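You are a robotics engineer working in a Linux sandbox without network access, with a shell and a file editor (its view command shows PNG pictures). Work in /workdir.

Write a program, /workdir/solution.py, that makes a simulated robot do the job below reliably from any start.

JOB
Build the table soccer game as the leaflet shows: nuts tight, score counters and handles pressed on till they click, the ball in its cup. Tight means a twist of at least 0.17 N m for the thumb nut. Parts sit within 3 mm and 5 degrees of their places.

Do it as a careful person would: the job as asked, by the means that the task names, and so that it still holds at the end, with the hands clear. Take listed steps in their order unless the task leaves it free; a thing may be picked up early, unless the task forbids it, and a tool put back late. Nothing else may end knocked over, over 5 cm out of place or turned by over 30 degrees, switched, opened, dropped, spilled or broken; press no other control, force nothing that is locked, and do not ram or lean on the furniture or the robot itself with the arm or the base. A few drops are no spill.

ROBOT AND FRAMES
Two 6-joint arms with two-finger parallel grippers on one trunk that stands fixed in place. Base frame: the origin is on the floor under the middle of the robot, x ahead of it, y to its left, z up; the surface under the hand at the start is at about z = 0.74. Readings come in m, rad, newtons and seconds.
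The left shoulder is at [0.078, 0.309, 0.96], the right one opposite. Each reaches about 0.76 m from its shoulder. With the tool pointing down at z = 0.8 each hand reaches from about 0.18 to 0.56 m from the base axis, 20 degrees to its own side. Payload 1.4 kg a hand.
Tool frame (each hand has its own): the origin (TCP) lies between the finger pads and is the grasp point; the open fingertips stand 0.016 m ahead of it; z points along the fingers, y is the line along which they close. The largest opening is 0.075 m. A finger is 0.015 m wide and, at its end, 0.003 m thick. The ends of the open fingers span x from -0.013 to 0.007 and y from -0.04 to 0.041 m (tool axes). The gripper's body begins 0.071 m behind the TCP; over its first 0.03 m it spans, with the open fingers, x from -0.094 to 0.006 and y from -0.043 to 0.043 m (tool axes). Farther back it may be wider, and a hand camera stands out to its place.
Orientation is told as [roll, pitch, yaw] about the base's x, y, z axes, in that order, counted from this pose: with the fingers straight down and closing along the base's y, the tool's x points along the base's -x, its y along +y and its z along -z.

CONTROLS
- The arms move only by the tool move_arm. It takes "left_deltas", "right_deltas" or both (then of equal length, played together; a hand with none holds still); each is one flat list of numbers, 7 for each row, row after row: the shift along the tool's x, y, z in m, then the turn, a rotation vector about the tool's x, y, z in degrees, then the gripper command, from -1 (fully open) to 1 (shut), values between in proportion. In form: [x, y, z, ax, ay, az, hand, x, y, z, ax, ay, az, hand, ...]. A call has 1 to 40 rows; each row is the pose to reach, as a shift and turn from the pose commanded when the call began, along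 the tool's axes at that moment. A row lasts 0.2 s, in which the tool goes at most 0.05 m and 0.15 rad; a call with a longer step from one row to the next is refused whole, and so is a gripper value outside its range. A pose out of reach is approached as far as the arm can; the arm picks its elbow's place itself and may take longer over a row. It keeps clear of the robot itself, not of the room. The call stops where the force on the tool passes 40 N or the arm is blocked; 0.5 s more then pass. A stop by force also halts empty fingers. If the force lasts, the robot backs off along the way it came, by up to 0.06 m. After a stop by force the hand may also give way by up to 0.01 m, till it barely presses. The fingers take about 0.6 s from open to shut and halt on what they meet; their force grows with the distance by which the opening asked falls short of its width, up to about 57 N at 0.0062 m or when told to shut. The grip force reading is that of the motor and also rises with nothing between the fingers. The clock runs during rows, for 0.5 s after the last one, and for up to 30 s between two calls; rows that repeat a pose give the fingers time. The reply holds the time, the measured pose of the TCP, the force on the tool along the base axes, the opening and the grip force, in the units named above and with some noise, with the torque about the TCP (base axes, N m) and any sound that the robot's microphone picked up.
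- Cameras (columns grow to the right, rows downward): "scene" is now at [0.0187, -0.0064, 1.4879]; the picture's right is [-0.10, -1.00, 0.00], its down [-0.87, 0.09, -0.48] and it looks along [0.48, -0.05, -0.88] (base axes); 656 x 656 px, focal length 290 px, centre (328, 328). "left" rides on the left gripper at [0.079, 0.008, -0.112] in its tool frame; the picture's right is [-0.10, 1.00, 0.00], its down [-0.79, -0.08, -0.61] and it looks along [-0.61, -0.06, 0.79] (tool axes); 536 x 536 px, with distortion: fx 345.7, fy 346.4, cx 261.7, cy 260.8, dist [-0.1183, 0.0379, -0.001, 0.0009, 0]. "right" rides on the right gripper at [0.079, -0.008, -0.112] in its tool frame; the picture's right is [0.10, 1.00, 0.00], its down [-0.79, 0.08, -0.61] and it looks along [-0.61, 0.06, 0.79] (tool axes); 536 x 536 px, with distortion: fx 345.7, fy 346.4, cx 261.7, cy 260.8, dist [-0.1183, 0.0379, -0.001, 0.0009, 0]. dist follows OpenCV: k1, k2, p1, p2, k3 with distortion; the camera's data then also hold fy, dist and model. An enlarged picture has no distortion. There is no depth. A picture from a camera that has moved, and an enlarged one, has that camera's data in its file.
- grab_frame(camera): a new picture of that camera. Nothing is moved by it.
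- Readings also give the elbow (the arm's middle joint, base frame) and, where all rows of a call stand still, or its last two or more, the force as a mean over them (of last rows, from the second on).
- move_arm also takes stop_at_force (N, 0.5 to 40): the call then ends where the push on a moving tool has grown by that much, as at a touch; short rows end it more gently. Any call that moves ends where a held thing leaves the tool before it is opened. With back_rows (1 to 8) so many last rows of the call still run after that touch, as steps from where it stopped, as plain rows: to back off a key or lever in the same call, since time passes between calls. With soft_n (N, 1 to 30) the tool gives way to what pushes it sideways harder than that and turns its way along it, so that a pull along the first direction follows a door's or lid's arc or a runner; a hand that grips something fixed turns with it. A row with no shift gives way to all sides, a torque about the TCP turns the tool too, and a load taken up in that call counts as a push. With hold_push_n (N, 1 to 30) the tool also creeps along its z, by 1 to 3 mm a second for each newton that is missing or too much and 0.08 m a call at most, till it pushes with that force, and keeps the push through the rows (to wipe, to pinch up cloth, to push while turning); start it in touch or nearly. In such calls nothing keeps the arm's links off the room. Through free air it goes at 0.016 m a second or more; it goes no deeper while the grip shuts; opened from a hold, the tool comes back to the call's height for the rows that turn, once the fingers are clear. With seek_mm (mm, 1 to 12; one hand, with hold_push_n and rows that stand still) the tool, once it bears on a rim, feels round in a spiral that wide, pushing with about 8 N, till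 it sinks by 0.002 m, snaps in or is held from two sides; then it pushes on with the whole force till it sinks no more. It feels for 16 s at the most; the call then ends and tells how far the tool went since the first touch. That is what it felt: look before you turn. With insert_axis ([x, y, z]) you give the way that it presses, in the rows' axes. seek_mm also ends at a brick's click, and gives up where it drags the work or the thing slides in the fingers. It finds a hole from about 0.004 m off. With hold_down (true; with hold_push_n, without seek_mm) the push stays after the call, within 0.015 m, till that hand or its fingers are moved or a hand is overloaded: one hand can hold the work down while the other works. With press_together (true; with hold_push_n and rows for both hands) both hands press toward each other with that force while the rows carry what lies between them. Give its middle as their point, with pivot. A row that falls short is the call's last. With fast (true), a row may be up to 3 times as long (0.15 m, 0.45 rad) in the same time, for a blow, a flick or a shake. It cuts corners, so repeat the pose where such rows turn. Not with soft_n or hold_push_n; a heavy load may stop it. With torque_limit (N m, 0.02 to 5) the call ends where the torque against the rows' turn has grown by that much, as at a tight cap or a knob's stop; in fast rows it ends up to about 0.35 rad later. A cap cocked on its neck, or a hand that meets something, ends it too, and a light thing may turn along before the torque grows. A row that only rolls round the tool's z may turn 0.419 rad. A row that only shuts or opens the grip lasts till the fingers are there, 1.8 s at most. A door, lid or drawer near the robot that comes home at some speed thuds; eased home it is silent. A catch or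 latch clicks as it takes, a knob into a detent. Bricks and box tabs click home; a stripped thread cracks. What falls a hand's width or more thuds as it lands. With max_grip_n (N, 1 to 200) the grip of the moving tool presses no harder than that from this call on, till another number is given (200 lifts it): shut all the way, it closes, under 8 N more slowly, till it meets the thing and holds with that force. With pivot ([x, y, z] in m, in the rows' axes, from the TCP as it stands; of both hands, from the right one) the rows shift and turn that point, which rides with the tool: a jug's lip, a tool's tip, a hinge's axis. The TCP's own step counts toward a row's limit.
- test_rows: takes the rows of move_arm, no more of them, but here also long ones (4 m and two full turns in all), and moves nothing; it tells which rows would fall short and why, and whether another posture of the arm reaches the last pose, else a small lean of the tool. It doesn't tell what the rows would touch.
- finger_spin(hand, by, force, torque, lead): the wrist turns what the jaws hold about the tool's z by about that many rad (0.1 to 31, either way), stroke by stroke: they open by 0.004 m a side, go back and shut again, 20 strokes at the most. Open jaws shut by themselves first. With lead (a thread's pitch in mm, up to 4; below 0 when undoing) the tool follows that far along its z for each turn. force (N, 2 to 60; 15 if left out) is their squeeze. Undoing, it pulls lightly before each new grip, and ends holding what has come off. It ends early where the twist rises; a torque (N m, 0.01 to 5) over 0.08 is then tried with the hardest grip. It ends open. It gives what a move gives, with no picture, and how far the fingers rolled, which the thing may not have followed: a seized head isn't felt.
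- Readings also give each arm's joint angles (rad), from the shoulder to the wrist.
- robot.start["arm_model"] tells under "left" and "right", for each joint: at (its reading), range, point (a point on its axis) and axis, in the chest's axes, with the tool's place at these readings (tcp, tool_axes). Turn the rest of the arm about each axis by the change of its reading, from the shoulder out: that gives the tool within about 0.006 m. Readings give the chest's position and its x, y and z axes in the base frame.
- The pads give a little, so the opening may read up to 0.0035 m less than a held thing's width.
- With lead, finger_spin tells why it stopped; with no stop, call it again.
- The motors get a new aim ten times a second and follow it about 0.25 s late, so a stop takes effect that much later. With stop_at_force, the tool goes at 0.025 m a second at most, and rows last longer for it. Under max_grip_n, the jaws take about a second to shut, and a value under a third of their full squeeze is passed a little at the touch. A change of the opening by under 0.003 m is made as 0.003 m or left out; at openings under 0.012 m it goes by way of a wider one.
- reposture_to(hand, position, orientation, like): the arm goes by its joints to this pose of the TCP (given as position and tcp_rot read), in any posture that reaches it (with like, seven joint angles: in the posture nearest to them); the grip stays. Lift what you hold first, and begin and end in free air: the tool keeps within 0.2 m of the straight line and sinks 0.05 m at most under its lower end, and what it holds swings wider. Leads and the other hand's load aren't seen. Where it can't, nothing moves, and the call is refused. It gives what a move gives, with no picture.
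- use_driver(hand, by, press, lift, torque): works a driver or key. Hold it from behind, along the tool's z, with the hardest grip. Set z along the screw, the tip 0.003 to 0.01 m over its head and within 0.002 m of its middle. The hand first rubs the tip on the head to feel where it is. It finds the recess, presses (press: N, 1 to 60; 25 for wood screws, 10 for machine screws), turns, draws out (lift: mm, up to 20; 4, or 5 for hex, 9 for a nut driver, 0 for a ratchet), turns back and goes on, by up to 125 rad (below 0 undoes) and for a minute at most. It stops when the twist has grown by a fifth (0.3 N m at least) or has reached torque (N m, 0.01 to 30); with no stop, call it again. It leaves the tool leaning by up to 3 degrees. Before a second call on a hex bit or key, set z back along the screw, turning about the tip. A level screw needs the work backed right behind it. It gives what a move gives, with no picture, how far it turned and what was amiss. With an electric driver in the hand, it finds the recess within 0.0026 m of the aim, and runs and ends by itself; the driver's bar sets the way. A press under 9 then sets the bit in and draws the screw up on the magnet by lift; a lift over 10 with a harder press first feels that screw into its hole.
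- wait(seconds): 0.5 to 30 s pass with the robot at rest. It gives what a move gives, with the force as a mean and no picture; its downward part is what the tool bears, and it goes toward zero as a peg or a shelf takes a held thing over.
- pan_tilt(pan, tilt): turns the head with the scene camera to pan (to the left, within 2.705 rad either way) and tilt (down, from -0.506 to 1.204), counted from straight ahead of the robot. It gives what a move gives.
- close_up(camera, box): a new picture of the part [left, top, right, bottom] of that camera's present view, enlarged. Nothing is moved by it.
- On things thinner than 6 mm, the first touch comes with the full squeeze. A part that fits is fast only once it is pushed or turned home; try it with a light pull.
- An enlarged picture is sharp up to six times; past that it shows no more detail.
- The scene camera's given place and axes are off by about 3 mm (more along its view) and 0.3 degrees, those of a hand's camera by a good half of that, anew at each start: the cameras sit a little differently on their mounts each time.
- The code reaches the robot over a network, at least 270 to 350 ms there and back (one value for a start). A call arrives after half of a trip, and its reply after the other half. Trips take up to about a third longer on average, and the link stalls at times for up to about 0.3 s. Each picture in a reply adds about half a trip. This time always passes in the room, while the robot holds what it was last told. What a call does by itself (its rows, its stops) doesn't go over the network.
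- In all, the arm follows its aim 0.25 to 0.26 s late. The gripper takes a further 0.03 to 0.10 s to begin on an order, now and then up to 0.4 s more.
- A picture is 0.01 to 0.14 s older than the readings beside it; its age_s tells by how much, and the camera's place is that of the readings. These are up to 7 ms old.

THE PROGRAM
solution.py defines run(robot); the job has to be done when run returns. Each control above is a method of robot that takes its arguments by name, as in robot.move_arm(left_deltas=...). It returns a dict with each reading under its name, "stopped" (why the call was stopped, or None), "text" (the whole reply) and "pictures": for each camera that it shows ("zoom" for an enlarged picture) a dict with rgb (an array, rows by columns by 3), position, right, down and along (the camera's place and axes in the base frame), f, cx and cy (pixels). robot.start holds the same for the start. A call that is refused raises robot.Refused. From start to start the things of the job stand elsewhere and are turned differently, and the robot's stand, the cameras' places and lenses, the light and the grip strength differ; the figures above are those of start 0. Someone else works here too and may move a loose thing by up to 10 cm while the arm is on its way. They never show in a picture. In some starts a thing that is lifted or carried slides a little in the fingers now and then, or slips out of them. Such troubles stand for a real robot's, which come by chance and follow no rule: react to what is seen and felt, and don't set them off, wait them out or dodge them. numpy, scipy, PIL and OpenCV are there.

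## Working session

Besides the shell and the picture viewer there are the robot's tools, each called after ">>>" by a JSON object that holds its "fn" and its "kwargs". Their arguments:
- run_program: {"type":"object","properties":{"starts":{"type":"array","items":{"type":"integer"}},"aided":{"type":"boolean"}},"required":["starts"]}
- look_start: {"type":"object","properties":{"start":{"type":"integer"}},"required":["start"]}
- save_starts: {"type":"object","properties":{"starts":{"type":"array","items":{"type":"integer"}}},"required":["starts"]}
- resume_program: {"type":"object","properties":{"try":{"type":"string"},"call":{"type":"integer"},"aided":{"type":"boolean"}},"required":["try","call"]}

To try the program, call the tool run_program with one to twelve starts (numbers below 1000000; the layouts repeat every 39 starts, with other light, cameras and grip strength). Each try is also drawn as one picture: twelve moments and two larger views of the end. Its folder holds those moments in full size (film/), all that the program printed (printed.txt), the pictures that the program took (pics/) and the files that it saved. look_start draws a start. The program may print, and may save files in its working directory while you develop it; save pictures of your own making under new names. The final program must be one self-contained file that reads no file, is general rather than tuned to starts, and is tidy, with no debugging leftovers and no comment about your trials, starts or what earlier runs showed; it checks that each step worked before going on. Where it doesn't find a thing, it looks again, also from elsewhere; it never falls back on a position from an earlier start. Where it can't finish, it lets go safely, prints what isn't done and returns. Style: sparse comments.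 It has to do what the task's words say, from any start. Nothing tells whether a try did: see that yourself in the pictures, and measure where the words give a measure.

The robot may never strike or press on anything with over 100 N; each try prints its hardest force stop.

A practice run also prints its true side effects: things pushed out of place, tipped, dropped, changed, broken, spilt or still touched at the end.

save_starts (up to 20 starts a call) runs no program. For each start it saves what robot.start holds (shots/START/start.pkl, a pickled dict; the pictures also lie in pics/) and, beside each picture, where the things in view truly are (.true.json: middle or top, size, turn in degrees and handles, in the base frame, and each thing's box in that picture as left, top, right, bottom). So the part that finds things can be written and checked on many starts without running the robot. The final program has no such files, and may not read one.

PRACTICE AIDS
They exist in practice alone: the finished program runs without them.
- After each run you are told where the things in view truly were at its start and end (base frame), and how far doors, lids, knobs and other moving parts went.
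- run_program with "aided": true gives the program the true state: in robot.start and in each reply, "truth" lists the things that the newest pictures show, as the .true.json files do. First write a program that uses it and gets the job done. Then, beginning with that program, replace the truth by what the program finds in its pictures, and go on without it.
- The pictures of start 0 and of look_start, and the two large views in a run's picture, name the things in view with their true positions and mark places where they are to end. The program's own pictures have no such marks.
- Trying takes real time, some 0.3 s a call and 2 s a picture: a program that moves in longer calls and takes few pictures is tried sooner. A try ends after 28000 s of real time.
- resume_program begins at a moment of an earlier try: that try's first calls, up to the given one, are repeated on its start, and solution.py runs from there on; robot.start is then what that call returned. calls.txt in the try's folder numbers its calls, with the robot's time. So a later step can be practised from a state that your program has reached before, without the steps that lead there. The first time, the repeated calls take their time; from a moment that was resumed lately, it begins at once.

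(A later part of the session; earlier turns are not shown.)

```bash
cd /workdir; cat src/i_plan.py
```

```text
# ---------------------------------------------------------------- choosing grips and stopovers

class Hop:
    """One carry: the hand, its pose on the thing, the openings at either end, and where the thing goes.

    stop counts among the stopovers and is negative at the end of the way; cost is that of the whole way.
    """

    def __init__(self, arm, grasp, width, openings, pose, stop, cost):
        self.arm, self.grasp, self.width, self.openings = arm, grasp, width, openings
        self.pose, self.stop, self.cost = pose, stop, cost


def tilt_of(T):
    return np.degrees(np.arccos(np.clip(-T[..., 2, 2], -1, 1)))


def efforts(arms, kind, poses):
    """For each pose of a thing, and each arm and grip in turn: how awkward that is, or inf."""
    costs = np.full((len(poses), len(arms), len(kind.grasps)), np.inf, np.float32)
    lowest = np.array([put(G, hand_at(round(width / MM) + 6).corners) for G, width in zip(kind.grasps, kind.widths)])
    attitudes, group = np.unique(np.round(poses[:, 2], 4) + 0.0, axis=0, return_inverse=True)
    for k, up in enumerate(attitudes):
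        askew = np.abs(kind.grasps[:, :3, 1] @ up[:3])
        usable = np.flatnonzero((askew < 0.3) & ((lowest @ up[:3]).min(1) + up[3] > TABLE + 1.2 * MM))
        rows = np.flatnonzero(group.ravel() == k)
        for part in np.array_split(rows, 1 + len(rows) * len(usable) // 30000):
            W = poses[part, None] @ kind.grasps[usable]
            for a, arm in enumerate(arms):
                slack = arm.slack(W)
                cost = kind.costs[usable] + 40 * askew[usable] ** 2 + (tilt_of(W) / 35) ** 2 + 1.2 * np.exp(-np.maximum(slack, 0) / 0.07)
                costs[part[:, None], a, usable] = np.where((slack > 0.035) & roomy(arm.side, W), cost, np.inf)
    return costs.reshape(len(poses), -1)


def widest(room, W, width):
    """The opening with which the hand fits round a thing here, and what the lack of space and earlier misses cost."""
    for margin, cost in ((16, 0), (10, 0.4), (6, 1)):
        opening = min(round(width / MM) + margin, 75)
        clear = room.around(hand_at(opening), W)
        if clear > 1.5 * MM:
            return opening * MM, cost + 0.5 * (clear < 4 * MM) + 1.2 * room.missed(W)
    return None, np.inf


def route(arms, room, thing, ends, stops=None, there=None):
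    """The first carry on the easiest way to one of the ends, or None.

    ends: poses and their costs. stops: poses to set it down in on the way, those it then lies in, and their costs.
    Costs are given for each pose, or for each pose and grip. there: the room at the ends, if it differs.
    """
    kind, count = thing.kind, len(ends[0])
    stops = stops or (np.zeros((0, 4, 4)), np.zeros((0, 4, 4)), np.zeros(0))
    start = thing.pose if thing.base else kind.settled(thing.pose)
    places = np.r_[[start], stops[1]], np.r_[ends[0], stops[0]]
    take, give = costs = [efforts(arms, kind, poses) for poses in places]
    give.T[:, :count] += np.transpose(ends[1])
    give.T[:, count:] += np.transpose(stops[2])
    finals, openings = places[1][:count, None] @ kind.grasps, {}
    for _ in range(1000):
        value = np.r_[np.zeros(count), np.full(len(stops[2]), np.inf)].astype(np.float32)
        for _ in range(5 if len(stops[2]) else 1):
            onward = give + value[:, None]
            total = take + onward.min(0) + 2
            value[count:] = total[1:].min(1)
        if np.isinf(total[0].min()):
            return None
        chain, at = [], 0
        while not chain or at > 0:
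            grip = total[at].argmin()
            to = onward[:, grip].argmin()
            chain += [(0, at, grip), (1, to, grip)]
            at = to - count + 1
        worse = 0
        for key in chain:
            if key not in openings:
                side, node, grip = key
                g = grip % len(kind.grasps)
                W = places[side][node] @ kind.grasps[g]
                opening, extra = widest(side and there or room, W, kind.widths[g])
                alike = np.argwhere(np.abs(finals - W).max((2, 3)) < 1e-6) if side and node < count else [(node, g)]
                for (n, g), a in itertools.product(alike, range(len(arms))):
                    openings[side, n, a * len(kind.grasps) + g] = opening
                    costs[side][n, a * len(kind.grasps) + g] += extra
                worse += extra
        if not worse:
            _, to, grip = chain[1]
            a, g = divmod(grip, len(kind.grasps))
            log("route", kind.name, len(chain) // 2, "hops", round(float(total[0].min()), 1), arms[a].side, len(openings), "checks", places[1][to][:2, 3] * 1000,
                "tilts", tilt_of(start @ kind.grasps[g]).round(), tilt_of(places[1][to] @ kind.grasps[g]).round())
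            return Hop(arms[a], kind.grasps[g], kind.widths[g], [openings[key] for key in chain[:2]], places[1][to], to - count, total[0].min())


def free_spots(kind, taken):
    """Ways to set a thing down clear of the taken cells: as placed, as it then lies, and how cramped."""
    space, rng = distance_from(taken), np.random.default_rng(0)
    P = GROUND[48:190:6, 70:440:6].reshape(-1, 3)
    P = P[space[cells(P)] > 0.015]
    outline = kind.body.p[::max(len(kind.body.p) // 60, 1)]
    placed = np.array([flat(0, 0, rad(yaw), 0) @ poise for yaw in range(0, 360, 15) for poise in kind.poises])
    lying = np.array([shifted(kind.settled(T), -Z * TABLE) for T in placed])
    way, at = rng.integers(len(placed), size=20000), rng.integers(len(P), size=20000)
    clear = space[cells(np.array([put(T, outline) for T in lying])[way] + P[at, None])].min(1)
    best = np.argsort(-np.minimum(clear, 0.04) - 0.025 * rng.random(len(clear)))[:160000 // len(kind.grasps)]
    best = best[clear[best] > 0.012]
    placed, lying = placed[way[best]], lying[way[best]]
    placed[:, :3, 3] += P[at[best]]
    lying[:, :3, 3] += P[at[best]]
    return placed, lying, np.maximum(0.04 - clear[best], 0) * 40 + 3 * norm(placed[:, 2, :3] - lying[:, 2, :3], axis=1)


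def touching(point, way, attitudes):
    """The poses, with these attitudes, in which the tip of the shut fingers meets a face that looks against the way."""
    corners = box(-12, 2, -3, 3, 16, 16)[0] * MM @ np.transpose(attitudes, (0, 2, 1))
    depths = corners @ way
    deepest = depths.max(1, keepdims=True)
    weights = np.exp((depths - deepest) / 0.002)
    contact = np.sum(corners * weights[..., None], 1) / weights.sum(1, keepdims=True)
    poses = np.tile(np.eye(4), (len(attitudes), 1, 1))
    poses[:, :3, :3], poses[:, :3, 3] = attitudes, point - contact - way * (deepest - contact @ way[:, None])
    return poses


def leaning(toward, swings, tilts):
    """Attitudes of the tool that point down and toward a level direction, at every roll."""
    return [turn(Z * swing) @ turn(np.cross(toward, Z) * tilt) @ turn(Z * roll) @ DOWN
            for tilt in rad(tilts) for swing in rad(swings) for roll in rad(range(0, 360, 15))]


def underside(poses, body):
    return (poses[..., 2, :3] @ body.corners.T).min(-1) + poses[..., 2, 3] - TABLE


def poke(arm, room, point, way):
    """The pose in which shut fingers can push hardest on a face that looks against the way, and how hard."""
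    hand = hand_at(0)
    if abs(way[2]) > 0.5:
        attitudes = leaning(X, range(0, 360, 60), (1, 8, 15))
    else:
        attitudes = leaning(way, (-25, -12, 0, 12, 25), (42, 50, 58, 66, 75))
    poses = touching(point, way, attitudes)
    poses = poses[(arm.slack(poses) > 0.08) & roomy(arm.side, poses) & (underside(poses, hand) > 0.02)]
    for force, T in sorted(((arm.strength(T, way), T) for T in poses), key=lambda offer: -offer[0] - 5 * (offer[1][:3, 2] @ way)):
        back = shifted(T, -0.02 * way)
        if arm.slack(back) > 0.05 and min(room.around(hand, shifted(T, -0.004 * way)), room.around(hand, back)) > 0.0025:
            return T, force
    return None, 0.0


def stroke(arms, room, centre):
    """The arm that can turn a nut farthest clockwise in one grip, and its poses about the nut's middle."""
    best = 1, None, None
    for arm, tilt in itertools.product(arms, (0, -7, 7, -14, 14, 21, 28, 33)):
        grasp = grasps((0, 0, 0), Y, 24.6, 2.5, tilts=[tilt])[0][0]
        poses = np.array([frame(R=turn(-Z * a)) @ grasp for a in rad(range(0, 360, 6))])
        W = frame(centre) @ poses
        fine = (arm.slack(W) > 0.06) & roomy(arm.side, W)
        if rad(6 * fine.sum() - 2 * abs(tilt)) > best[0]:
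            fine[fine] = [room.around(hand_at(42), T) > 0.002 for T in W[fine]]
            order = np.roll(np.arange(len(fine)), -fine.argmin())
            for run in np.split(order, np.flatnonzero(~fine[order])):
                best = max(best, (rad(6 * len(run) - 2 * abs(tilt)), arm, poses[run[1:]]), key=lambda offer: offer[0])
    return best[1:]


def tow(arms, room, thing, fixed, taken):
    """A way to drag a thing under shut fingers to where it is easier to grip: the arm, its pose and the shift.

    The thing keeps off the fixed cells, and if it can off the taken ones.
    """
    kind, T, hand = thing.kind, thing.kind.settled(thing.pose), hand_at(0)
    shifts = np.array([turn(Z * a)[:, 0] * far for a in rad(range(0, 360, 12)) for far in np.arange(0.03, 0.22, 0.02)])
    ends = np.array([shifted(T, d) for d in shifts])
    swept = cells(put(T, kind.body.p[::max(len(kind.body.p) // 80, 1)]) + np.linspace(0.15, 1, 12)[:, None, None, None] * shifts[:, None])
    clear = distance_from(taken)[swept].min(2)
    beyond = np.maximum(REACH[cells(ends[:, :3, 3])] - 0.52, 0)
    costs = np.minimum(efforts(arms, kind, ends).min(1), 5 if REACH[cells(T[:3, 3])] > 0.5 else 100) + 15 * beyond + 6 * norm(shifts, axis=1)
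    costs += 50 * np.maximum(0.03 * min(1 + thing.doubts, 3) - clear[-1], 0) + 6 * np.mean(clear < 0.004, 0) + 100 * fixed[swept].any((0, 2))
    long = kind.body.high * np.eye(3)[kind.body.high.argmax()]
    middle = put(T, (kind.body.low + kind.body.high) / 2)
    middle[2] = put(T, kind.body.corners)[:, 2].max()
    offers = []
    for arm, share in itertools.product(arms, (0, -0.4, 0.4, -0.8, 0.8) if long.max() > 0.025 else (0,)):
        point = middle + T[:3, :3] @ long * share * [1, 1, 0]
        outward = unit((point - BASE[arm.side]) * [1, 1, 0])
        poses = touching(point + 0.002 * outward, -Z, leaning(outward, (-30, -15, 0, 15, 30), range(15, 68, 6)))
        for W in poses[(arm.slack(poses) > 0.03) & (underside(poses, hand) > middle[2] - TABLE - 0.003)]:
            offers.append((1.5 * abs(share) + tilt_of(W) / 40 + 0.03 / arm.slack(W) + room.missed(W), arm, W))
    offers = (offer for offer in sorted(offers, key=lambda offer: offer[0]) if room.around(hand, offer[2]) > 0.004)
    best = 50, None
    for extra, arm, W in itertools.islice(offers, 60):
        for i in np.argsort(costs)[:40]:
            end = shifted(W, shifts[i])
            if costs[i] + extra < best[0] and arm.slack(end) > 0.05 and roomy(arm.side, end) and all(
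                    room.around(hand, shifted(W, shifts[i] * t)) > 0.003 for t in (1, 0.75, 0.5, 0.25)):
                best = costs[i] + extra, (arm, W, shifts[i])
    return best[1]
```

```bash
cd /workdir; cat src/j_hands.py
```

```text
# ---------------------------------------------------------------- handling things

def hollow(kind, view, T, end, others):
    """Whether the goal's side or the handle's end that faces the camera is the open one; None if that is unclear."""
    if kind is GOAL:
        P = np.array([(15 * end, y, z) for y in range(-16, 17, 2) for z in range(-18, -3)]) * MM
    else:
        P = np.array([(x / 2, 31 * end, z / 2) for x in range(-12, 13) for z in range(-12, 13)]) * MM
    if view.shows(put(T, P), others).mean() < 0.9:
        return None
    colours = view.sample(view.pixels(put(T, P)))
    if kind is GOAL:
        rg, gb, light = ratios(colours)
        return np.median(rg + gb) > 0.2 * np.percentile(light, 90) / np.percentile(light, 20)
    grey = cv2.GaussianBlur(colours.mean(-1).reshape(25, 25), (0, 0), 1.5).ravel() + 1
    darkest = grey[norm(P[:, ::2], axis=1) < 0.004].min() / np.median(grey)
    return None if 0.62 < darkest < 0.82 else darkest < 0.82


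class Hands(Scene):
    """Finding, taking, carrying and setting down."""

    def taken(self, *but):
        return footprint(self.bodies(*but)) | ~self.table | (self.heights > 0)

    def measure(self, thing, views, spread, T=None):
        """Fits a thing's pose. Its apparent size, which blur and shadows falsify, counts for little."""
        T = thing.pose if T is None else T
        ray = T[:3, :3].T @ (T[:3, 3] - views[0].pose[:3, 3]) * 0.35 * MM / thing.kind.radius
        wide = spread + np.pad(np.outer(ray, ray), (0, 3))
        others = self.bodies(thing)
        found = fit(views, thing.body, T, wide, others, thing.kind.tint, 0.4)
        likeness, found.shown = views[0].likeness(thing.kind, found.pose, others)
        found.score = np.sqrt(found.edges * min(likeness / 0.7, 1))
        found.pose = nudge(T, spread @ np.linalg.solve(wide, gap(T, found.pose)))
        log("  fit", thing.kind.name, mmd(gap(T, found.pose)), round(found.score, 2), '=', round(found.edges, 2), round(likeness, 2), round(found.count))
        return found

    def check(self, thing, views):
        """Whether a thing at rest shows about where it should; its pose is then corrected."""
        racked = thing.kind in RODS and thing.base is not None and thing.pose[2, 2] > 0.7
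        for mm in (2.5, 8):
            spread = resting(thing.pose, mm, mm * (thing.kind.yaws > 1) * min(0.04 / thing.kind.radius, 1), 1.2)
            found = self.measure(thing, views, spread + racked * loose(0, [0, 2 * mm, 0]))
            if found.score > max(0.58 - 0.08 * thing.doubts, 0.42):
                roll = gap(thing.pose, found.pose)[4] * racked
                thing.move(nudge(found.pose, [0, 0, 0, 0, -roll, 0]), thing.base)
                if found.score > 0.8:
                    thing.doubts = min(thing.doubts, 2)
                return True
        return False

    def hunt(self, kind, around):
        """Searches ever farther from a point for a thing of this kind that is not yet known."""
        views, ghosts = [], []
        for radius, least in ((0.04, 0.25), (0.12, 0.2), (0.28, 0.17), (1.5, 0.12)):
            wanted = (norm(CELLS - around[:2], axis=2) < radius + kind.radius) & (distance_from(self.table) < 0.02) & (REACH < 0.8)
            bases = [(base, floors) for base, floors in ((self.case, (0.015, 0.025, 0.06, 0.07)), (self.rack, (0.01, 0.05)))
                     if (wanted & footprint([(base.body, base.pose)])).any()]
            for rank, arm in enumerate(self.nearest(around)):
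                new = list(self.sweep(arm, wanted, 10, views, 0.25 if radius + kind.radius < 0.1 else 0.31))
                views += new
                if not views or rank and not new:
                    continue
                offers = [offer for base, floors in [(None, (0.0,)), *bases]
                          for offer in self.candidates(Chart(views, self.bodies(), base), kind, 4 if base else 12, floors=floors)]
                for worth, thing in sorted(offers, key=lambda offer: -offer[0]):
                    place = thing.pose[:3, 3]
                    log("  offer", kind.name, place * 1000, round(np.degrees(yaw_of(thing.pose))), round(worth, 2), bool(thing.base))
                    if worth > least and norm((place - around)[:2]) < radius + 0.015 and all(norm(place - p) > 0.008 for p in ghosts):
                        self.things.append(thing)
                        if thing.base is None or self.locate(thing):
                            log("found", kind.name, thing.pose[:3, 3] * 1000, round(np.degrees(yaw_of(thing.pose))), round(worth, 2))
                            return thing
                        self.things.remove(thing)
                        ghosts.append(place)
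        raise Trouble(f"a {kind.name} was not found")

    def locate(self, thing):
        """Measures from two sides a thing that may lie at any height and slant. False if it does not show."""
        views = self.overlook(thing.pose[:3, 3], 0.24, 2)
        found = self.measure(thing, views, resting(thing.pose, 6, 4 * (thing.kind.yaws > 1), 8, 8))
        if found.score > 0.5:
            thing.move(found.pose, thing.base)
        return found.score > 0.5

    def recover(self, thing):
        """Forgets a thing that is not where it was thought to be, and finds it again."""
        if thing is not self.case and not thing.fast:
            self.things.remove(thing)
            self.hunt(thing.kind, thing.pose[:3, 3]).doubts = thing.doubts + 1

    def find_case(self):
        case = self.case
        for distance in (0.3, 0.4, 0.45):
            views = self.overlook(case.pose[:3, 3], distance)
            best = self.measure(case, views, resting(case.pose, 8, 4))
            if best.score < 0.72:
                best = max(best, find_landmark(views[0], CASE), key=lambda found: found.score)
            if best.score > 0.55:
                return case.move(CASE.settled(best.pose))
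        raise Trouble("the case was not found")

    def face(self, thing):
        """Looks from the side to learn which way round a goal or a handle lies."""
        axis, middle, room = int(thing.kind is HANDLE), thing.pose[:3, 3], self.room()
        if abs(thing.pose[2, axis]) > 0.7:
            thing.faced = True
            return
        yaws = np.degrees(np.arctan2(*thing.pose[1::-1, axis])) + np.array([0, -20, 20, -40, 40])
        offers = [(arm, T) for distance in (0.22, 0.3) for arm in self.nearest(middle)
                  for T in arm.viewpoints(middle, distance, (45, 55), np.r_[yaws, yaws + 180])]
        offers = ((arm, T) for arm, T in offers if room.around(hand_at(75), T) > 0.015 and self.headroom(T, hand_at(75).corners) > -0.07)
        for arm, T in itertools.islice(offers, 0, 30, 5):
            arm.opening = OPEN
            self.travel(arm, T)
            view = self.look(arm, thing.box(0.015))
            if not self.check(thing, [view]):
                break
            end = np.sign(put(inv(thing.pose), view.pose[:3, 3])[axis])
            opened = hollow(thing.kind, view, thing.pose, end, self.bodies(thing))
            log("  face", thing.kind.name, end, opened)
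            if opened is not None:
                thing.move(thing.pose @ frame(R=HALF["z"]) if opened == (end > 0) else thing.pose, thing.base)
                thing.faced = True
                return
        self.recover(thing)

    def take(self, thing, hop):
        """Grips a thing. False if it lay elsewhere than thought, so that the grip has to be chosen anew."""
        arm, planned = hop.arm, thing.pose
        arm.opening = OPEN
        self.travel(arm, arm.lifted(planned @ hop.grasp, 0.06))
        if not self.check(thing, [self.look(arm, thing.box(0.02))]):
            self.misses.append(planned @ hop.grasp)
            self.recover(thing)
            return False
        if norm(thing.box() - put(planned, put(inv(thing.pose), thing.box())), axis=1).max() > 0.008:
            return False
        arm.opening = hop.openings[0]
        play, rise = (arm.opening - hop.width) / 2, put(thing.pose, thing.body.corners)[:, 2].max() + 0.003
        rise = max(rise - put(thing.pose @ hop.grasp, hand_at(75).corners)[:, 2].min(), 0.008)
        arm.glide(arm.lifted(thing.pose @ hop.grasp, rise + 0.009), 0.7, rest=0)
        bias = np.zeros(3)
        for _ in range(6):
            W = shifted(thing.pose @ hop.grasp, Z * rise)
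            arm.peck(shifted(W, -bias), -Z)
            bias += 0.8 * (arm.pose - W)[:3, 3]
            self.check(thing, [self.look(arm, thing.box(0.01))])
            miss = gap(shifted(thing.pose @ hop.grasp, Z * rise), arm.pose)
            log("  hover", mmd(miss))
            if abs(miss[1]) < max(play - 0.002, 0.0008) and norm(miss[[0, 2]]) < 0.004:
                break
        W = thing.pose @ hop.grasp
        arm.peck(shifted(W, Z * rise - bias), -Z, rise)
        log("  at grasp", mmd(gap(W, arm.pose)))
        if 0.0012 < -gap(W, arm.pose)[2] < 0.006:
            arm.ramp(arm.aim + arm.reading_for(W) - arm.q)
            log("  at grasp again", mmd(gap(W, arm.pose)))
        if arm.pose[2, 3] - W[2, 3] < 0.004:
            arm.shut(max_grip_n=thing.kind.squeeze)
            log("  width", arm.width * 1000, hop.width * 1000, mmd(gap(W, arm.pose)))
            if hop.width - 0.005 < arm.width < hop.width + 0.0035:
                slid = gap(np.eye(4), inv(arm.pose) @ W) * [1, 0, 1, 0, 1, 0]
                thing.move(arm.pose @ nudge(np.eye(4), slid) @ inv(hop.grasp), arm)
                thing.gripped, thing.rested, thing.doubts = thing.local, planned, 0
                return True
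        thing.doubts += 1
        self.misses.append(W)
        self.let_go(arm, hop.openings[0])
        if thing.base is None:
            self.recover(thing)
        return False

    def let_go(self, arm, opening):
        arm.relax()
        arm.grip(opening)
        arm.glide(arm.lifted(arm.pose, 0.035), 0.4, rest=0)

    def feel(self, thing, views):
        """Measures how a thing sits in the hand."""
        arm = thing.base
        pinch = inv(thing.gripped) @ frame(PAD)
        J = np.kron(np.eye(2), pinch[:3, :3])
        J[:3, 3:] = np.cross(np.eye(3), pinch[:3, 3]) @ pinch[:3, :3]
        near, far = (J @ loose([mm, 1, mm], [0.7, degrees, 1]) @ J.T for mm, degrees in ((1.5, 1.5), (5, 6)))
        found = self.measure(thing, views, near, arm.pose @ thing.gripped)
        if found.score < 0.7:
            slipped = self.measure(thing, views, far)
            if slipped.score > found.score + 0.06:
                found, thing.gripped = slipped, inv(arm.pose) @ slipped.pose
        if found.score > 0.45:
            thing.move(found.pose, arm)

    def lay(self, thing, pose, opening):
        arm = thing.base
        self.travel(arm, arm.lifted(pose @ inv(thing.local), 0.02))
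        if arm.width < 0.002:
            raise Trouble(f"the {thing.kind.name} was dropped")
        self.feel(thing, [self.look(arm, thing.box(0.005))])
        arm.glide(shifted(pose @ inv(thing.local), -Z * 0.003), 0.25, free=False)
        log("  laid", mmd(gap(pose, thing.pose)))
        thing.move(thing.kind.settled(thing.pose))
        thing.faced &= thing.kind is not GOAL or thing.pose[2, :3] @ thing.rested[2, :3] > 0.7
        self.let_go(arm, opening)

    def put_down(self, thing):
        """Lays the thing in a hand on a free spot nearby, as low as the fingers allow."""
        arm, room = thing.base, self.room(thing)
        placed, _, costs = free_spots(thing.kind, self.taken(thing))
        rises = np.maximum(-underside(placed @ inv(thing.local), arm.hand), 0)
        placed[:, 2, 3] += rises
        W = placed @ inv(thing.local)
        costs = costs + tilt_of(W) / 20 + 3 * norm((W - arm.pose)[:, :3, 3], axis=1) + 300 * rises
        for i in np.argsort(costs):
            if arm.slack(W[i]) > 0.05 and roomy(arm.side, W[i]):
                opening = widest(room, W[i], arm.width)[0]
                if opening:
                    return self.lay(thing, placed[i], opening)
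        raise Trouble(f"there is no room for the {thing.kind.name}")

    def regroup(self):
        """Frees the hands after a mishap, and looks for what may have moved."""
        for arm in self.arms:
            if self.load(arm) is None and self.headroom(arm.pose, arm.hand.corners) < -0.01:
                self.let_go(arm, arm.opening)
        for arm in self.arms:
            thing = self.load(arm)
            if thing and arm.holding():
                self.put_down(thing)
            elif thing:
                self.recover(thing)
        for thing in self.things:
            thing.doubts = min(thing.doubts, 3)
        self.find_case()

    def haul(self, arm, poses, force):
        """Drags what the hand grips, and adds what the load holds back to the commands. False if it sticks."""
        arm.ramp(arm.aim + arm.effort(arm.q, force))
        came = all(arm.ramp(arm.reading_for(T) + arm.aim - arm.q, 3) and norm((arm.pose - T)[:3, 3]) < 0.028 for T in poses)
        arm.relax()
        return came

    def fetch(self, thing):
        """Drags a thing that no hand can grip where it lies."""
        fixed = footprint([(t.body, t.pose) for t in self.things if t.kind in (CASE, RACK, RING)]) | (distance_from(self.table) > 0.02)
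        plan = tow(self.arms, self.room(thing), thing, fixed, self.taken(thing))
        if plan is None:
            return False
        (arm, W, shift), planned = plan, thing.pose
        log("tow", thing.kind.name, arm.side, W[:3, 3] * 1000, tilt_of(W).round(), shift * 1000)
        arm.opening = OPEN
        self.travel(arm, arm.lifted(W, 0.04))
        self.misses.append(W)
        if not self.check(thing, [self.look(arm, thing.box(0.02))]):
            self.recover(thing)
            return True
        W = shifted(W, (thing.pose - planned)[:3, 3])
        arm.grip(0)
        arm.glide(shifted(W, -Z * MM), 0.2, free=False)
        aims = arm.bear(arm.line(W, shifted(W, shift), 0.2), 2 * unit(shift) - 5 * Z)
        arm.ramp(aims[0], 6)
        arm.send(aims + aims[-1:])
        log("  towed", mmd(gap(shifted(W, shift), arm.pose)))
        thing.move(shifted(thing.pose, (arm.pose - W)[:3, 3] * [1, 1, 0]))
        self.let_go(arm, 0)
        self.recover(thing)
        return True

    # ------------------------------------------------------------ fitting parts into the case

    def sight(self, arm, thing):
        """Measures the case, and a thing in the hand, in the same pictures."""
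        views = [self.look(arm), self.look(arm, thing.box(0.02))]
        for mm in (1.5, 8):
            found = self.measure(self.case, views, loose(mm, [0.4, 0.4, mm / 3]))
            if found.score > 0.72:
                self.case.move(found.pose)
                break
        if found.score < 0.4 and found.shown > 0.25 or found.edges < 0.5 and found.count > 25:
            raise Trouble("the case is not where it was")
        if thing.base is arm and arm.width > 0.002:
            self.feel(thing, views[::-1])
        return views

    def enter(self, thing, seat, local):
        """Lines the thing in the hand up with a seat, and pecks at it till it has found its way in."""
        def peck(aside, depth):
            W = shifted(self.case.pose @ local, aside) @ inv(thing.local)
            arm.peck(frame(W[:3, 3] - bias[0], turn(-bias[1]) @ W[:3, :3]), way, depth)
            miss, twist = (arm.pose - W)[:3, 3], rotvec(arm.pose[:3, :3] @ W[:3, :3].T)
            bias[:] += 0.3 * np.array([miss - way * (miss @ way), way * (twist @ way)]) if depth else 0.7 * np.array([miss, twist])
            self.sight(arm, thing)
            off = (thing.pose - self.case.pose @ local)[:3, 3]
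            log("  peck", round(depth * 1000), "sunk", round((off @ way + seat.depth) * 1000, 1), "track", miss * 1000, "off", mmd(gap(self.case.pose @ local, thing.pose)))
            return off @ way + seat.depth, norm((off - way * (off @ way)) @ (self.case.pose @ seat.local)[:3, :3] / seat.leeway[:3] / MM)

        def hopeless():
            return arm.width < 0.002 or arm.slack(self.case.pose @ local @ inv(thing.local)) < 0

        arm, bias, way = thing.base, np.zeros((2, 3)), self.case.pose[:3, :3] @ seat.way
        self.sight(arm, thing)
        for _ in range(3):
            if hopeless() or peck(-way * (seat.depth + 0.003), 0)[1] < 0.8:
                break
        for attempt in range(14):
            if hopeless():
                return False
            aside = MM * np.sqrt(max(attempt - 2, 0)) * 0.9 * turn(way * 2.4 * attempt) @ self.case.pose[:3, 0]
            sunk, astray = peck(aside - way * seat.depth, seat.catch + 0.004)
            if sunk > seat.catch and astray < (2 if seat.depth else 0.8):
                return True
        return False

    def slide(self, thing, seat, local):
        """Slides the thing in the hand on to its place, and shakes it where it sticks. False if it stays stuck."""
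        arm, bias, way = thing.base, np.zeros(3), self.case.pose[:3, :3] @ seat.way
        for attempt in range(6):
            miss = (thing.pose - self.case.pose @ local)[:3, 3]
            log("  slide", round(-miss @ way * 1000, 1), mmd(gap(self.case.pose @ local, thing.pose)))
            home = -miss @ way < seat.spare + 0.0003 * (attempt - 1)
            if home or attempt == 5 or arm.width < 0.002:
                return home
            bias += 0.7 * (miss - way * (miss @ way)) * (attempt > 0)
            W = self.case.pose @ local @ inv(thing.local)
            back = np.clip(seat.depth + miss @ way - seat.catch, 0, 0.005)
            eased = [shifted(W, way * (miss @ way - back) - bias)] * (attempt > 1)
            poses = [arm.pose, *eased, shifted(W, -bias)]
            aims = arm.leading([q for A, B in zip(poses, poses[1:]) for q in arm.line(A, B, 0.12)])
            push = arm.effort(arm.q, way * (attempt + 1) * (0.7 - 0.6 * way[2]))
            shake = [RUN_UP * 0.3 * attempt * np.array([1, 0, 0, 0, 1, 1]) * s for s in (1, 1, -1, -1, 1, 1, -1, -1, 0) if attempt > 1]
            arm.send(aims + [aims[-1] + push + s for s in shake + [0, 0]])
            if (W - arm.pose)[:3, 3] @ way > seat.spare:
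                self.sight(arm, thing)

    def press(self, loads, limit):
        """Pushes ever harder with each arm along its way, up to a limit. True once something clicks."""
        starts, first, ways = {arm: arm.pose for arm in loads}, next(iter(loads)), np.array(list(loads.values()))
        clicks, leads = first.clicks, {arm: np.clip(arm.aim - arm.q, -1.2 * RUN_UP, 1.2 * RUN_UP) for arm in loads}
        for force in np.r_[1, 2, 4, np.arange(6, limit, 3), limit, limit]:
            moved = np.array([(arm.strained - starts[arm])[:3, 3] for arm in loads])
            along = np.sum(moved * ways, 1, keepdims=True)
            astray = moved - ways * along
            if first.clicks > clicks or norm(astray, axis=1).max() > 0.01 or np.abs(along).max() > 0.03:
                break
            postures = {arm: arm.reading_for(shifted(starts[arm], shift)) for arm, shift in zip(loads, ways * along.mean() - astray)}
            aims = {arm: q + leads[arm] + arm.effort(q, loads[arm] * force) for arm, q in postures.items()}
            rows = 2 + int(max(np.abs(aim - arm.aim).max() for arm, aim in aims.items()) / 0.03)
            if not drive({arm: [*np.linspace(arm.aim, aim, rows + 1)[1:], aim] for arm, aim in aims.items()}):
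                break
            log("  press", round(force, 1), [((arm.strained - starts[arm])[:3, 3] * 1000, arm.reply[arm.side + "_contact_force"]) for arm in loads])
        else:
            if first.clicks == clicks and limit < 30:
                drive({arm: [arm.aim] * 15 for arm in loads}, hold_push_n=30, press_together=len(loads) > 1)
                log("  held", [((arm.strained - starts[arm])[:3, 3] * 1000, arm.reply[arm.side + "_contact_force"]) for arm in loads], first.reply["text"][:300])
                for arm in loads:
                    arm.anchor()
        drive({arm: list(np.linspace(arm.aim, arm.q, 7)[1:]) for arm in loads})
        return first.clicks > clicks
```

```bash
cd /workdir; cat src/k_job.py
```

```text
# ---------------------------------------------------------------- the job

class Seat:
    """A part's place in the case, and how far (mm and degrees) the part may be off it.

    The part slides in along the way by the depth; it has entered from the catch on, and may be let go the spare
    short of its place or at one of the offsets. The hand leans no more than the lean there.
    """

    def __init__(self, name, kind, place, yaw, travel, leeway, way=-Z, lean=35, offsets=()):
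        self.name, self.kind, self.way, self.lean = name, kind, way, lean
        (self.depth, self.catch, self.spare), self.leeway = np.array(travel) * MM, np.array(leeway, float)
        self.local = frame(np.array(place) * MM + Z * FEET * MM, turn(Z * rad(yaw)))
        offsets = [np.eye(4), *offsets]
        self.ends = np.array([self.local @ D @ S for D in offsets for S in kind.twins])
        self.costs = np.repeat([norm(D[:3, 3]) / 0.003 + norm(rotvec(D[:3, :3])) for D in offsets], len(kind.twins))
        self.standoff = self.depth + (0.037 if kind in (HANDLE, BALL) else 0.01)
        self.thing, self.done, self.shunned = None, False, []

    def fitting(self, arms, T):
        """The ends with the case at a pose, and what it costs to lean, come up to them and press with each grip."""
        ends, way = T @ self.ends, T[:3, :3] @ self.way
        W = np.tile(ends[:, None] @ self.kind.grasps, (1, len(arms), 1, 1))
        costs = self.costs[:, None] + np.where(tilt_of(W) > self.lean, np.inf, (tilt_of(W) / 35) ** 2)
        costs += efforts(arms, self.kind, frame(-way * self.standoff) @ ends)
        for end, grip in np.argwhere(np.isfinite(costs) & (self.kind in COUNTERS)):
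            costs[end, grip] += max(32 - arms[grip // len(self.kind.grasps)].strength(W[end, grip], way), 0) / 8
        return ends, costs

    def strain(self, T):
        """How badly the case stands for this seat at each of these poses."""
        P, (x, y), yaw = T[:, :3] @ self.local[:, 3], T[:, :2, 3].T, np.arctan2(T[:, 1, 0], T[:, 0, 0])
        skew, ahead = wrap(2 * yaw) / 2, T[:, 0, 0] > 0
        aslant = {side: skew - np.arctan2(*(P - base).T[1::-1]) for side, base in BASE.items()}
        if self.kind is HANDLE:
            cost = ((P[:, 0] - 0.375) / 0.115) ** 6 + ((y + 0.04) / 0.04) ** 2 + (skew / rad(3.5) + 0.2) ** 2
        elif self.kind is BALL:
            cost = ((x - np.where(ahead, 0.46, 0.35)) / 0.02) ** 2 + ((y + np.where(ahead, 0.03, 0.24)) / 0.04) ** 2 + (skew / rad(10) - 1.2) ** 2
        elif self.kind in RODS:
            cost = stretch(T[:, :3, 3], "left", 0.6) + stretch(P, "right", 0.53) + (aslant["right"] / rad(22)) ** 4
        else:
            far, gain = {RAIL: (0.55, 0), NUT: (0.5, 0), GOAL: (0.5, 0.06)}.get(self.kind, (0.5, 0.02))
            cost = np.minimum(*(stretch(P, side, far + gain * np.minimum(aslant[side] ** 2 / 0.25, 1)) for side in BASE))
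            cost += np.exp((0.262 - P[:, 0]) / 0.005) * (self.kind in COUNTERS)
        return cost + sum(4 * np.exp(-np.sum((T - S)[:, :2, 3] ** 2, 1) / 0.02 ** 2 - (wrap(yaw - yaw_of(S)) / 0.15) ** 2) for S in self.shunned)


def stretch(P, side, far):
    """How awkward it is for an arm to work at these points."""
    r = norm(P[:, :2] - BASE[side][:2], axis=1)
    return np.exp((r - far) / 0.008) + np.exp((0.19 - r) / 0.01) + np.exp((0.246 - P[:, 0]) / 0.005)


def slot(kind, x, yaw):
    """A rod's place; one picked up lying on its side goes in with its men's feet toward the middle."""
    rolled = frame(R=turn(Y * np.pi / 2 * np.sign(x) * np.cos(rad(yaw))))
    return Seat(kind.name, kind, (x, 0, 50), yaw, (7, 4.5, 2.6), (2.5, 15, 2.5, 2, 60, 2), lean=46, offsets=[rolled])


def handle_seat(rod):
    """The handle's place with the rod pushed to its stop."""
    x, outward = rod.local[0, 3] / MM, round(rod.local[1, 1])
    seat = Seat(f"handle of the {rod.name}", HANDLE, (x, 146 * outward, 50), 90 - 90 * outward, (20.5, 4, 2), (3, 6, 3, 5, 60, 5), -Y * outward, 10)
    seat.rod = rod
    return seat


def between(A, B, t):
    return frame(A[:3, 3] + t * (B[:3, 3] - A[:3, 3]), A[:3, :3] @ turn(t * rotvec(A[:3, :3].T @ B[:3, :3])))


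class Job(Hands):
    def __init__(self, robot):
        super().__init__(robot)
        goals = [Seat("goal", GOAL, (x, 0, 30), yaw, (44, 3.5, 1.5), (3, 2.5, 2.5, 4, 4, 4)) for x, yaw in ((-154.3, 180), (154.3, 0))]
        reds, blues = [slot(RODS[2], -100, 0), slot(RODS[3], 34, 0)], [slot(RODS[0], -34, 180), slot(RODS[1], 100, 180)]
        rails = [Seat("side rail", RAIL, (0, y, 60), 0, (24, 4, 1.5), (2.5, 2.5, 2.5, 5, 1, 1)) for y in (89, -89)]
        nuts = [Seat("thumb nut", NUT, (x, y, 78), 0, (6, 2.8, 2.6), (2.5, 2.5, 4, 8, 8, 360)) for x in (-132, 132) for y in (89, -89)]
        counters = [Seat(kind.name, kind, (x, 0, 55.5), 0, (7, 2.5, 3.5), (2.5, 2.5, 2.5, 3, 5, 3), lean=16) for kind, x in zip(COUNTERS, (-144, 144))]
        cup = Seat("ball", BALL, (*CUP, 43.5), 0, (0, -1.5, 3), (3, 3, 4, 360, 360, 360), lean=50, offsets=[frame(Z * h * MM) for h in (4, 8, 12, 16)])
        self.steps = [goals, reds, blues, rails, nuts, counters, [handle_seat(rod) for rod in reds + blues], [cup]]

    def seats(self):
        return [seat for step in self.steps for seat in step]

    def loose_parts(self, kind=None):
        seated = [seat.thing for seat in self.seats()]
        return [t for t in self.things if t not in seated and t.kind in (*LOOSE, *RODS) and kind in (None, t.kind)]

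    def build(self):
        self.survey()
        checkpoint(self, True)
        for step in self.steps:
            self.work_through(step)

    def work_through(self, step):
        """Fills a step's seats: of two slots the farther first, else the one that is handiest as the case stands."""
        def urgency(seat):
            if seat.kind in RODS:
                return -put(self.case.pose, seat.local[:3, 3])[0]
            return seat.strain(self.case.pose[None])[0]

        while not all(seat.done for seat in step):
            self.complete(min((seat for seat in step if not seat.done), key=urgency))

    def complete(self, seat):
        for attempt in range(9):
            try:
                if attempt:
                    self.regroup()
                if attempt in (3, 5, 7):
                    seat.shunned.append(self.case.pose)
                self.bring_case(seat)
                if seat.thing is None:
                    self.mount(seat)
                if seat.kind is NUT:
                    self.screw(seat)
                if seat.kind is HANDLE:
                    self.clamp(seat)
                    self.centre(seat)
                seat.done = True
                log("DONE", seat.name)
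                checkpoint(self)
                return
            except Trouble as trouble:
                log("TROUBLE", trouble)
                print(f"{seat.name}: {trouble}")
        raise Trouble(f"the {seat.name} could not be fitted")

    # ------------------------------------------------------------ moving the case

    def barred(self, T):
        """The cells that must be free for the case, with all that is on it, to be dragged to a pose and used there."""
        parts = [self.case] + [seat.thing for seat in self.seats() if seat.thing]
        parts = [(part.body, inv(self.case.pose) @ part.pose) for part in parts]
        swept = footprint([(body, between(self.case.pose, T, t) @ local) for body, local in parts for t in np.linspace(0, 1, 9)])
        return (distance_from(swept) < 0.01) | (distance_from(footprint([(CASE.body, T)])) < 0.02)

    def in_the_way(self, barred):
        return [t for t in self.loose_parts() if t.base is None and t.kind is not RING and barred[cells(put(t.pose, t.body.p))].any()]

    def shoving(self, T):
        """For each of these poses, how hard the case would crowd the ring or the rack on its way there."""
        start, costs = self.case.pose, 0
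        spots = [(t.pose[:3, 3], 0.028) for t in self.things if t.kind is RING] + [(p, 0.1) for p in self.rack.box()[::2]]
        share = np.linspace(0, 1, 9)[:, None]
        spin = np.exp(-1j * (yaw_of(start) + share * wrap(np.arctan2(T[:, 1, 0], T[:, 0, 0]) - yaw_of(start))))
        for point, margin in spots:
            p = spin * ((point - start[:3, 3] - share[..., None] * (T - start)[:, :3, 3]) @ [1, 1j, 0])
            clear = np.maximum(np.abs(p.real) - 0.176, np.abs(p.imag) - 0.095)
            costs += (np.maximum(np.minimum(margin, clear[0]) - clear.min(0), 0) / 0.003) ** 2
        return costs

    def choose_stand(self, seat):
        """Where the case should stand for a seat, and if it can for later ones: on the table, with little to clear away."""
        start, inland = self.case.pose, distance_from(~self.table)
        T = np.array([flat(0, 0, yaw + np.pi * (start[0, 0] < 0)) for yaw in rad(range(-42, 43, 3))])
        places = GROUND[84:184:2, 152:320:4].reshape(-1, 1, 3)
        T = np.tile(T, (len(places), 1, 1, 1))
        T[..., :3, 3] = places
        footing = np.min([inland[cells(T @ np.r_[foot * MM, 1])] for foot in box(-130, 130, -75, 75, 0, 0)[0]], 0)
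        T, footing = T[footing > 0.003], footing[footing > 0.003]
        costs = seat.strain(T) + sum(np.minimum(other.strain(T) / 1.5, 1) ** 2 for other in self.seats() if not other.done and other is not seat)
        costs += self.shoving(T) + np.exp((0.007 - footing) / 0.003) + 0.5 * ~self.table[cells(T @ seat.local[:, 3])]
        costs += 2 * norm((T - start)[:, :2, 3], axis=1) + 0.6 * norm((T - start)[:, :2, 0], axis=1)
        best = np.inf, start
        order = np.argsort(costs)
        for i in np.r_[order[:100], order[100:1000:5], order[1000:10000:30]]:
            if costs[i] < best[0]:
                clearing = sum({RAIL: 1.5, BALL: 1.2}.get(t.kind, 0.7) + 10 * t.stuck for t in self.in_the_way(self.barred(T[i])))
                best = min(best, (costs[i] + clearing, T[i]), key=lambda offer: offer[0])
        log("stand", seat.name, round(best[0], 1), best[1][:2, 3] * 1000, round(np.degrees(yaw_of(best[1]))), seat.strain(np.array([start, best[1]])))
        return best[1]

    def bring_case(self, seat):
        case = self.case
        if seat.strain(case.pose[None])[0] < 1.5:
            return
        stand, rise = self.choose_stand(seat), MM
        for _ in range(5):
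            off, (now, then) = gap(stand, case.pose), seat.strain(np.array([case.pose, stand]))
            if now < then + 1 or norm(off[:2]) + 0.15 * abs(off[5]) < 0.005:
                return
            self.clear(self.barred(stand))
            riders = [seat.thing for seat in self.seats()]
            hop = route(self.arms, self.room(case), case, (stand[None], [0]), there=self.room(case, *riders))
            if hop is None:
                raise Trouble("the case cannot be gripped")
            if self.take(case, hop):
                start, off = case.pose, gap(case.pose, stand)
                steps = int(norm(off[:2]) / 0.015 + abs(off[5]) / 0.06) + 1
                poses = [shifted(between(start, stand, min(t / steps, 1)), Z * (rise if t < steps else MM)) @ inv(case.local)
                         for t in range(1, steps + 3)]
                if not self.haul(hop.arm, poses, 3 * unit((poses[0] - hop.arm.pose)[:3, 3])):
                    rise = 0.009
                case.move(CASE.settled(case.pose))
                self.let_go(hop.arm, hop.openings[1])
            self.find_case()
            log("case off", mmd(gap(stand, case.pose)))

    def removal(self, thing, barred=False):
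        """A carry that takes a thing to a free spot, if there is one."""
        placed, _, costs = free_spots(thing.kind, self.taken(thing) | barred)
        return route(self.arms, self.room(thing), thing, (placed, costs + 4 * norm(placed[:, :3, 3] - BASE["right"], axis=1)))

    def clear(self, barred):
        for _ in range(30):
            in_way = self.in_the_way(barred)
            if not in_way:
                return
            for thing in in_way:
                hop = self.removal(thing, barred)
                if hop:
                    if self.take(thing, hop):
                        self.lay(thing, hop.pose, hop.openings[1])
                    break
            else:
                if not any(self.fetch(thing) for thing in in_way):
                    break
        for thing in in_way:
            thing.stuck = True
        raise Trouble("the way for the case could not be cleared")

    # ------------------------------------------------------------ putting parts in their places

    def stopovers(self, thing):
        """Where a thing may be set down on its way: a rod in the empty slots, the rest on the table."""
        if thing.kind not in RODS:
            return [], free_spots(thing.kind, self.taken(thing))
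        used = [t.local[0, 3] / MM for t in self.things if t.kind in RODS and t.base is self.case and t is not thing]
        slots = [slot(thing.kind, x, yaw) for x in SLOTS for yaw in (0, 180) if all(abs(x - u) > 10 for u in used)]
        slots, placed, costs = zip(*((seat, *end) for seat in slots for end in zip(*seat.fitting(self.arms, self.case.pose))))
        return slots, (np.array(placed), self.case.pose @ np.array([seat.local for seat in slots]), np.array(costs) + 1)

    def mount(self, seat):
        """Brings a part of the right kind to its seat, in as many carries as it takes."""
        for _ in range(16):
            parts = [thing for thing in self.loose_parts(seat.kind) if thing.doubts < 5]
            parts, offers = parts or [self.hunt(seat.kind, self.case.pose[:3, 3])], []
            for thing in parts:
                slots, stops = self.stopovers(thing)
                hop = route(self.arms, self.room(thing), thing, seat.fitting(self.arms, CASE.settled(self.case.pose)), stops)
                if hop:
                    offers.append((hop, thing, slots))
            if not offers:
                if not any(thing.base is None and not self.removal(thing) and self.fetch(thing) for thing in parts):
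                    seat.shunned.append(self.case.pose)
                    raise Trouble("it cannot be brought to its place")
                continue
            hop, thing, slots = min(offers, key=lambda offer: offer[0].cost + offer[1].doubts)
            if not thing.faced:
                self.face(thing)
            elif not self.take(thing, hop):
                continue
            elif hop.stop < 0:
                if self.insert(thing, seat, hop):
                    seat.thing = thing
                    return
            elif slots:
                self.insert(thing, slots[hop.stop], hop)
            else:
                self.lay(thing, hop.pose, hop.openings[1])
        raise Trouble("it does not stay in its place")

    def insert(self, thing, seat, hop):
        """Puts the thing in the hand into a seat and lets go. True if it then shows there."""
        arm, way = hop.arm, self.case.pose[:3, :3] @ seat.way
        local = min(seat.ends, key=lambda local: norm(gap(self.case.pose @ local, hop.pose)))
        before = shifted(self.case.pose @ local @ inv(thing.local), -way * (seat.standoff + 0.002))
        self.travel(arm, arm.lifted(before, 0))
        home = self.enter(thing, seat, local) and self.slide(thing, seat, local)
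        if home and seat.kind in COUNTERS:
            home = thing.fast = self.press({arm: way}, min(arm.strength(arm.pose, way), 36))
        if not home and arm.holding():
            self.misses.append(hop.pose @ hop.grasp)
            thing.faced, thing.doubts = seat.kind not in (GOAL, HANDLE), 1
            arm.glide(arm.lifted(before, 0), 0.3)
            raise Trouble("it did not go in")
        thing.move(thing.pose, self.case)
        self.let_go(arm, hop.openings[1])
        if self.seated(thing, seat, self.sight(arm, thing)) or thing.fast or self.inspect(thing, seat):
            return thing.fast or seat.kind not in COUNTERS
        if not self.locate(thing):
            self.recover(thing)
        return False

    def seated(self, thing, seat, views):
        """Measures a part that should lie in a seat, and tells whether it does."""
        local = min((seat.local @ S for S in seat.kind.twins), key=lambda local: norm(gap(self.case.pose @ local, thing.pose)))
        spread = np.minimum(seat.leeway, 12) * 0.6
        found, *wider = (self.measure(thing, views[::-1], loose(k * spread[:3], k * spread[3:]), self.case.pose @ local) for k in (1, 3))
        found = max(found, *wider, key=lambda fit: fit.score + 0.06 * (fit is found))
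        thing.move(found.pose, self.case)
        off = gap(local, thing.local)
        log("seated", seat.name, mmd(off), round(found.score, 2))
        return found.score > 0.45 and np.all(np.abs(np.r_[off[:3] / MM, np.degrees(off[3:])]) < seat.leeway)

    def inspect(self, thing, seat):
        """Looks at a seat from above."""
        arm = self.overlook(put(self.case.pose, seat.local[:3, 3]), 0.27)[0].arm
        return self.seated(thing, seat, self.sight(arm, thing))

    # ------------------------------------------------------------ nuts and handles

    def screw(self, seat):
        """Turns a nut down stroke by stroke, till the wrist lags by the twist that it meets or the hardest grip slips."""
        nut, home = seat.thing, shifted(seat.local, -Z * 0.006)
        arm, poses = stroke(self.arms, self.room(nut), put(self.case.pose, home[:3, 3]))
        if arm is None:
            raise Trouble("it cannot be turned")
        log("stroke", arm.side, len(poses) * 6, tilt_of(poses[0]).round())
        height, squeeze, lags, first, slips = (nut.local - home)[2, 3], 36, [0.8], 0, 0
        arm.opening = 0.042
        self.travel(arm, arm.lifted(frame(nut.pose[:3, 3]) @ poses[0], 0.025))
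        for count in range(60):
            W = frame(put(self.case.pose, home[:3, 3] + Z * np.clip(height, 0, 0.006))) @ poses
            path = np.array([arm.reading_for(T) for T in W])
            at = norm(path - arm.q, axis=1).argmin()
            if count:
                arm.follow(arm.paced([arm.q, *path[np.linspace(at, first, abs(at - first) + 1).round().astype(int)]], 2.4), fast=True)
            else:
                arm.glide(W[0], 0.25)
            miss = gap(W[first], arm.pose)  # dev
            arm.shut(max_grip_n=squeeze)
            width, lag, slipped = arm.width, None, False
            if 0.02 < width < 0.028:
                aims = arm.bear(arm.paced(list(path[first:]), 1.6), -2 * Z)
                if arm.send(aims + aims[-1:] * 2, fast=True):
                    lag = np.degrees(arm.q - arm.aim)[5]
                slipped = arm.width < width - 0.002
            arm.relax()
            arm.grip(0.042)
            if not arm.exact:
                arm.anchor()
            found = self.measure(nut, self.sight(arm, nut)[::-1], loose([1, 1, 2], [1, 1, 0]), self.case.pose @ shifted(home, Z * height))
            nut.move(found.pose, self.case)
            height = (nut.local - home)[2, 3]
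            twist = 0 if lag is None else rad(lag - min(np.median(lags), 1.2)) * STIFFNESS[5]
            log("  stroke", count, "miss", miss[:3] * 1000, "width %.1f lag %.2f twist %.2f squeeze %d height %.1f score %.2f" % (width * 1000, lag or -9, twist, squeeze, height * 1000, found.score))
            if found.score < 0.4 and lag is None:
                seat.thing = None
                raise Trouble("it came off")
            slips += slipped and height < 0.0025
            if twist > 0.26 and height < 0.0025 or slips > 3:
                return
            if twist > 0.12 or slipped:
                squeeze, first = min(squeeze + 7, 57), len(poses) - 5
            elif lag is not None:
                lags.append(lag)
                first = 0
        raise Trouble("it does not get tight")

    def clamp(self, seat):
        """Squeezes a handle onto its rod between the shut fingers of both hands."""
        if seat.thing.fast:
            return
        rod, x, outward = seat.rod.thing, seat.local[0, 3], -seat.way[1]
        rod.move(self.case.pose @ shifted(seat.rod.local, seat.way * 0.012), self.case)
        faces = [((x, -0.098 * outward, 0.0645), -seat.way, -0.12), (put(seat.thing.local, Y * 0.031), seat.way, 0.02)]
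        loads, limit, room = {}, 38, self.room()
        for point, way, slope in faces:
            way = self.case.pose[:3, :3] @ way
            arm = self.left if way[1] < 0 else self.right
            T, force = poke(arm, room, put(self.case.pose, point), way)
            if T is None:
                raise Trouble("it cannot be pressed")
            local, bias = inv(self.case.pose) @ T, np.zeros(3)
            arm.opening = 0
            self.travel(arm, shifted(T, -0.02 * way), alone=not loads)
            self.sight(arm, seat.thing)
            for _ in range(5):
                T = shifted(self.case.pose @ local, -0.003 * way)
                arm.peck(shifted(T, -bias), way)
                miss = (arm.pose - T)[:3, 3]
                bias += 0.8 * miss
                log("  poke", arm.side, round(force), miss * 1000)
                if norm(miss) < 0.002:
                    break
            loads[arm], limit = unit(way + Z * slope), min(limit, force)
        seat.thing.fast = self.press(loads, limit)
        for arm, way in loads.items():
            arm.glide(shifted(arm.pose, -0.015 * way), 0.4, rest=0)
            self.let_go(arm, 0)
        self.find_case()
        if not seat.thing.fast:
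            raise Trouble("it did not click")

    def centre(self, seat):
        """Draws a rod back to the middle by its handle, which also shows that the handle holds."""
        handle, rod = seat.thing, seat.rod.thing
        for _ in range(5):
            handle.move(rod.pose @ frame(Y * 0.1575), rod)
            if abs(rod.local[1, 3]) < 0.0025:
                return
            shift = -rod.local[1, 3] * self.case.pose[:3, 1]
            hop = route(self.arms, self.room(handle), handle, (shifted(handle.pose, shift)[None], [0]))
            if hop and self.take(handle, hop):
                self.haul(hop.arm, [shifted(hop.arm.pose, shift * share) for share in (0.6, 1, 1, 1)], unit(shift))
                handle.move(handle.pose, self.case)
                self.let_go(hop.arm, hop.openings[1])
            self.inspect(rod, seat.rod)

    def finish(self):
        """Sets down what the hands hold, and takes them out of the way."""
        for arm in sorted(self.arms, key=lambda arm: self.load(arm) is None):
            try:
                if self.load(arm) and arm.holding():
                    self.put_down(self.load(arm))
            except Trouble:
                arm.glide(shifted(arm.pose, Z * (TABLE - self.load(arm).box()[:, 2].min())), 0.3, stop_at_force=8)
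            if self.load(arm):
                self.things.remove(self.load(arm))
            try:
                self.let_go(arm, arm.opening or OPEN)
                self.park(arm)
            except Trouble as trouble:
                print(f"The {arm.side} arm could not be parked: {trouble}")


def run(robot):
    job = Job(robot)
    try:
        job.build()
    except Trouble as trouble:
        print(f"Stopped, as {trouble}.")
    job.finish()
    missing = [seat.name for seat in job.seats() if not seat.done]
    print("Not done: " + ", ".join(missing) if missing else "The game is built.")
```

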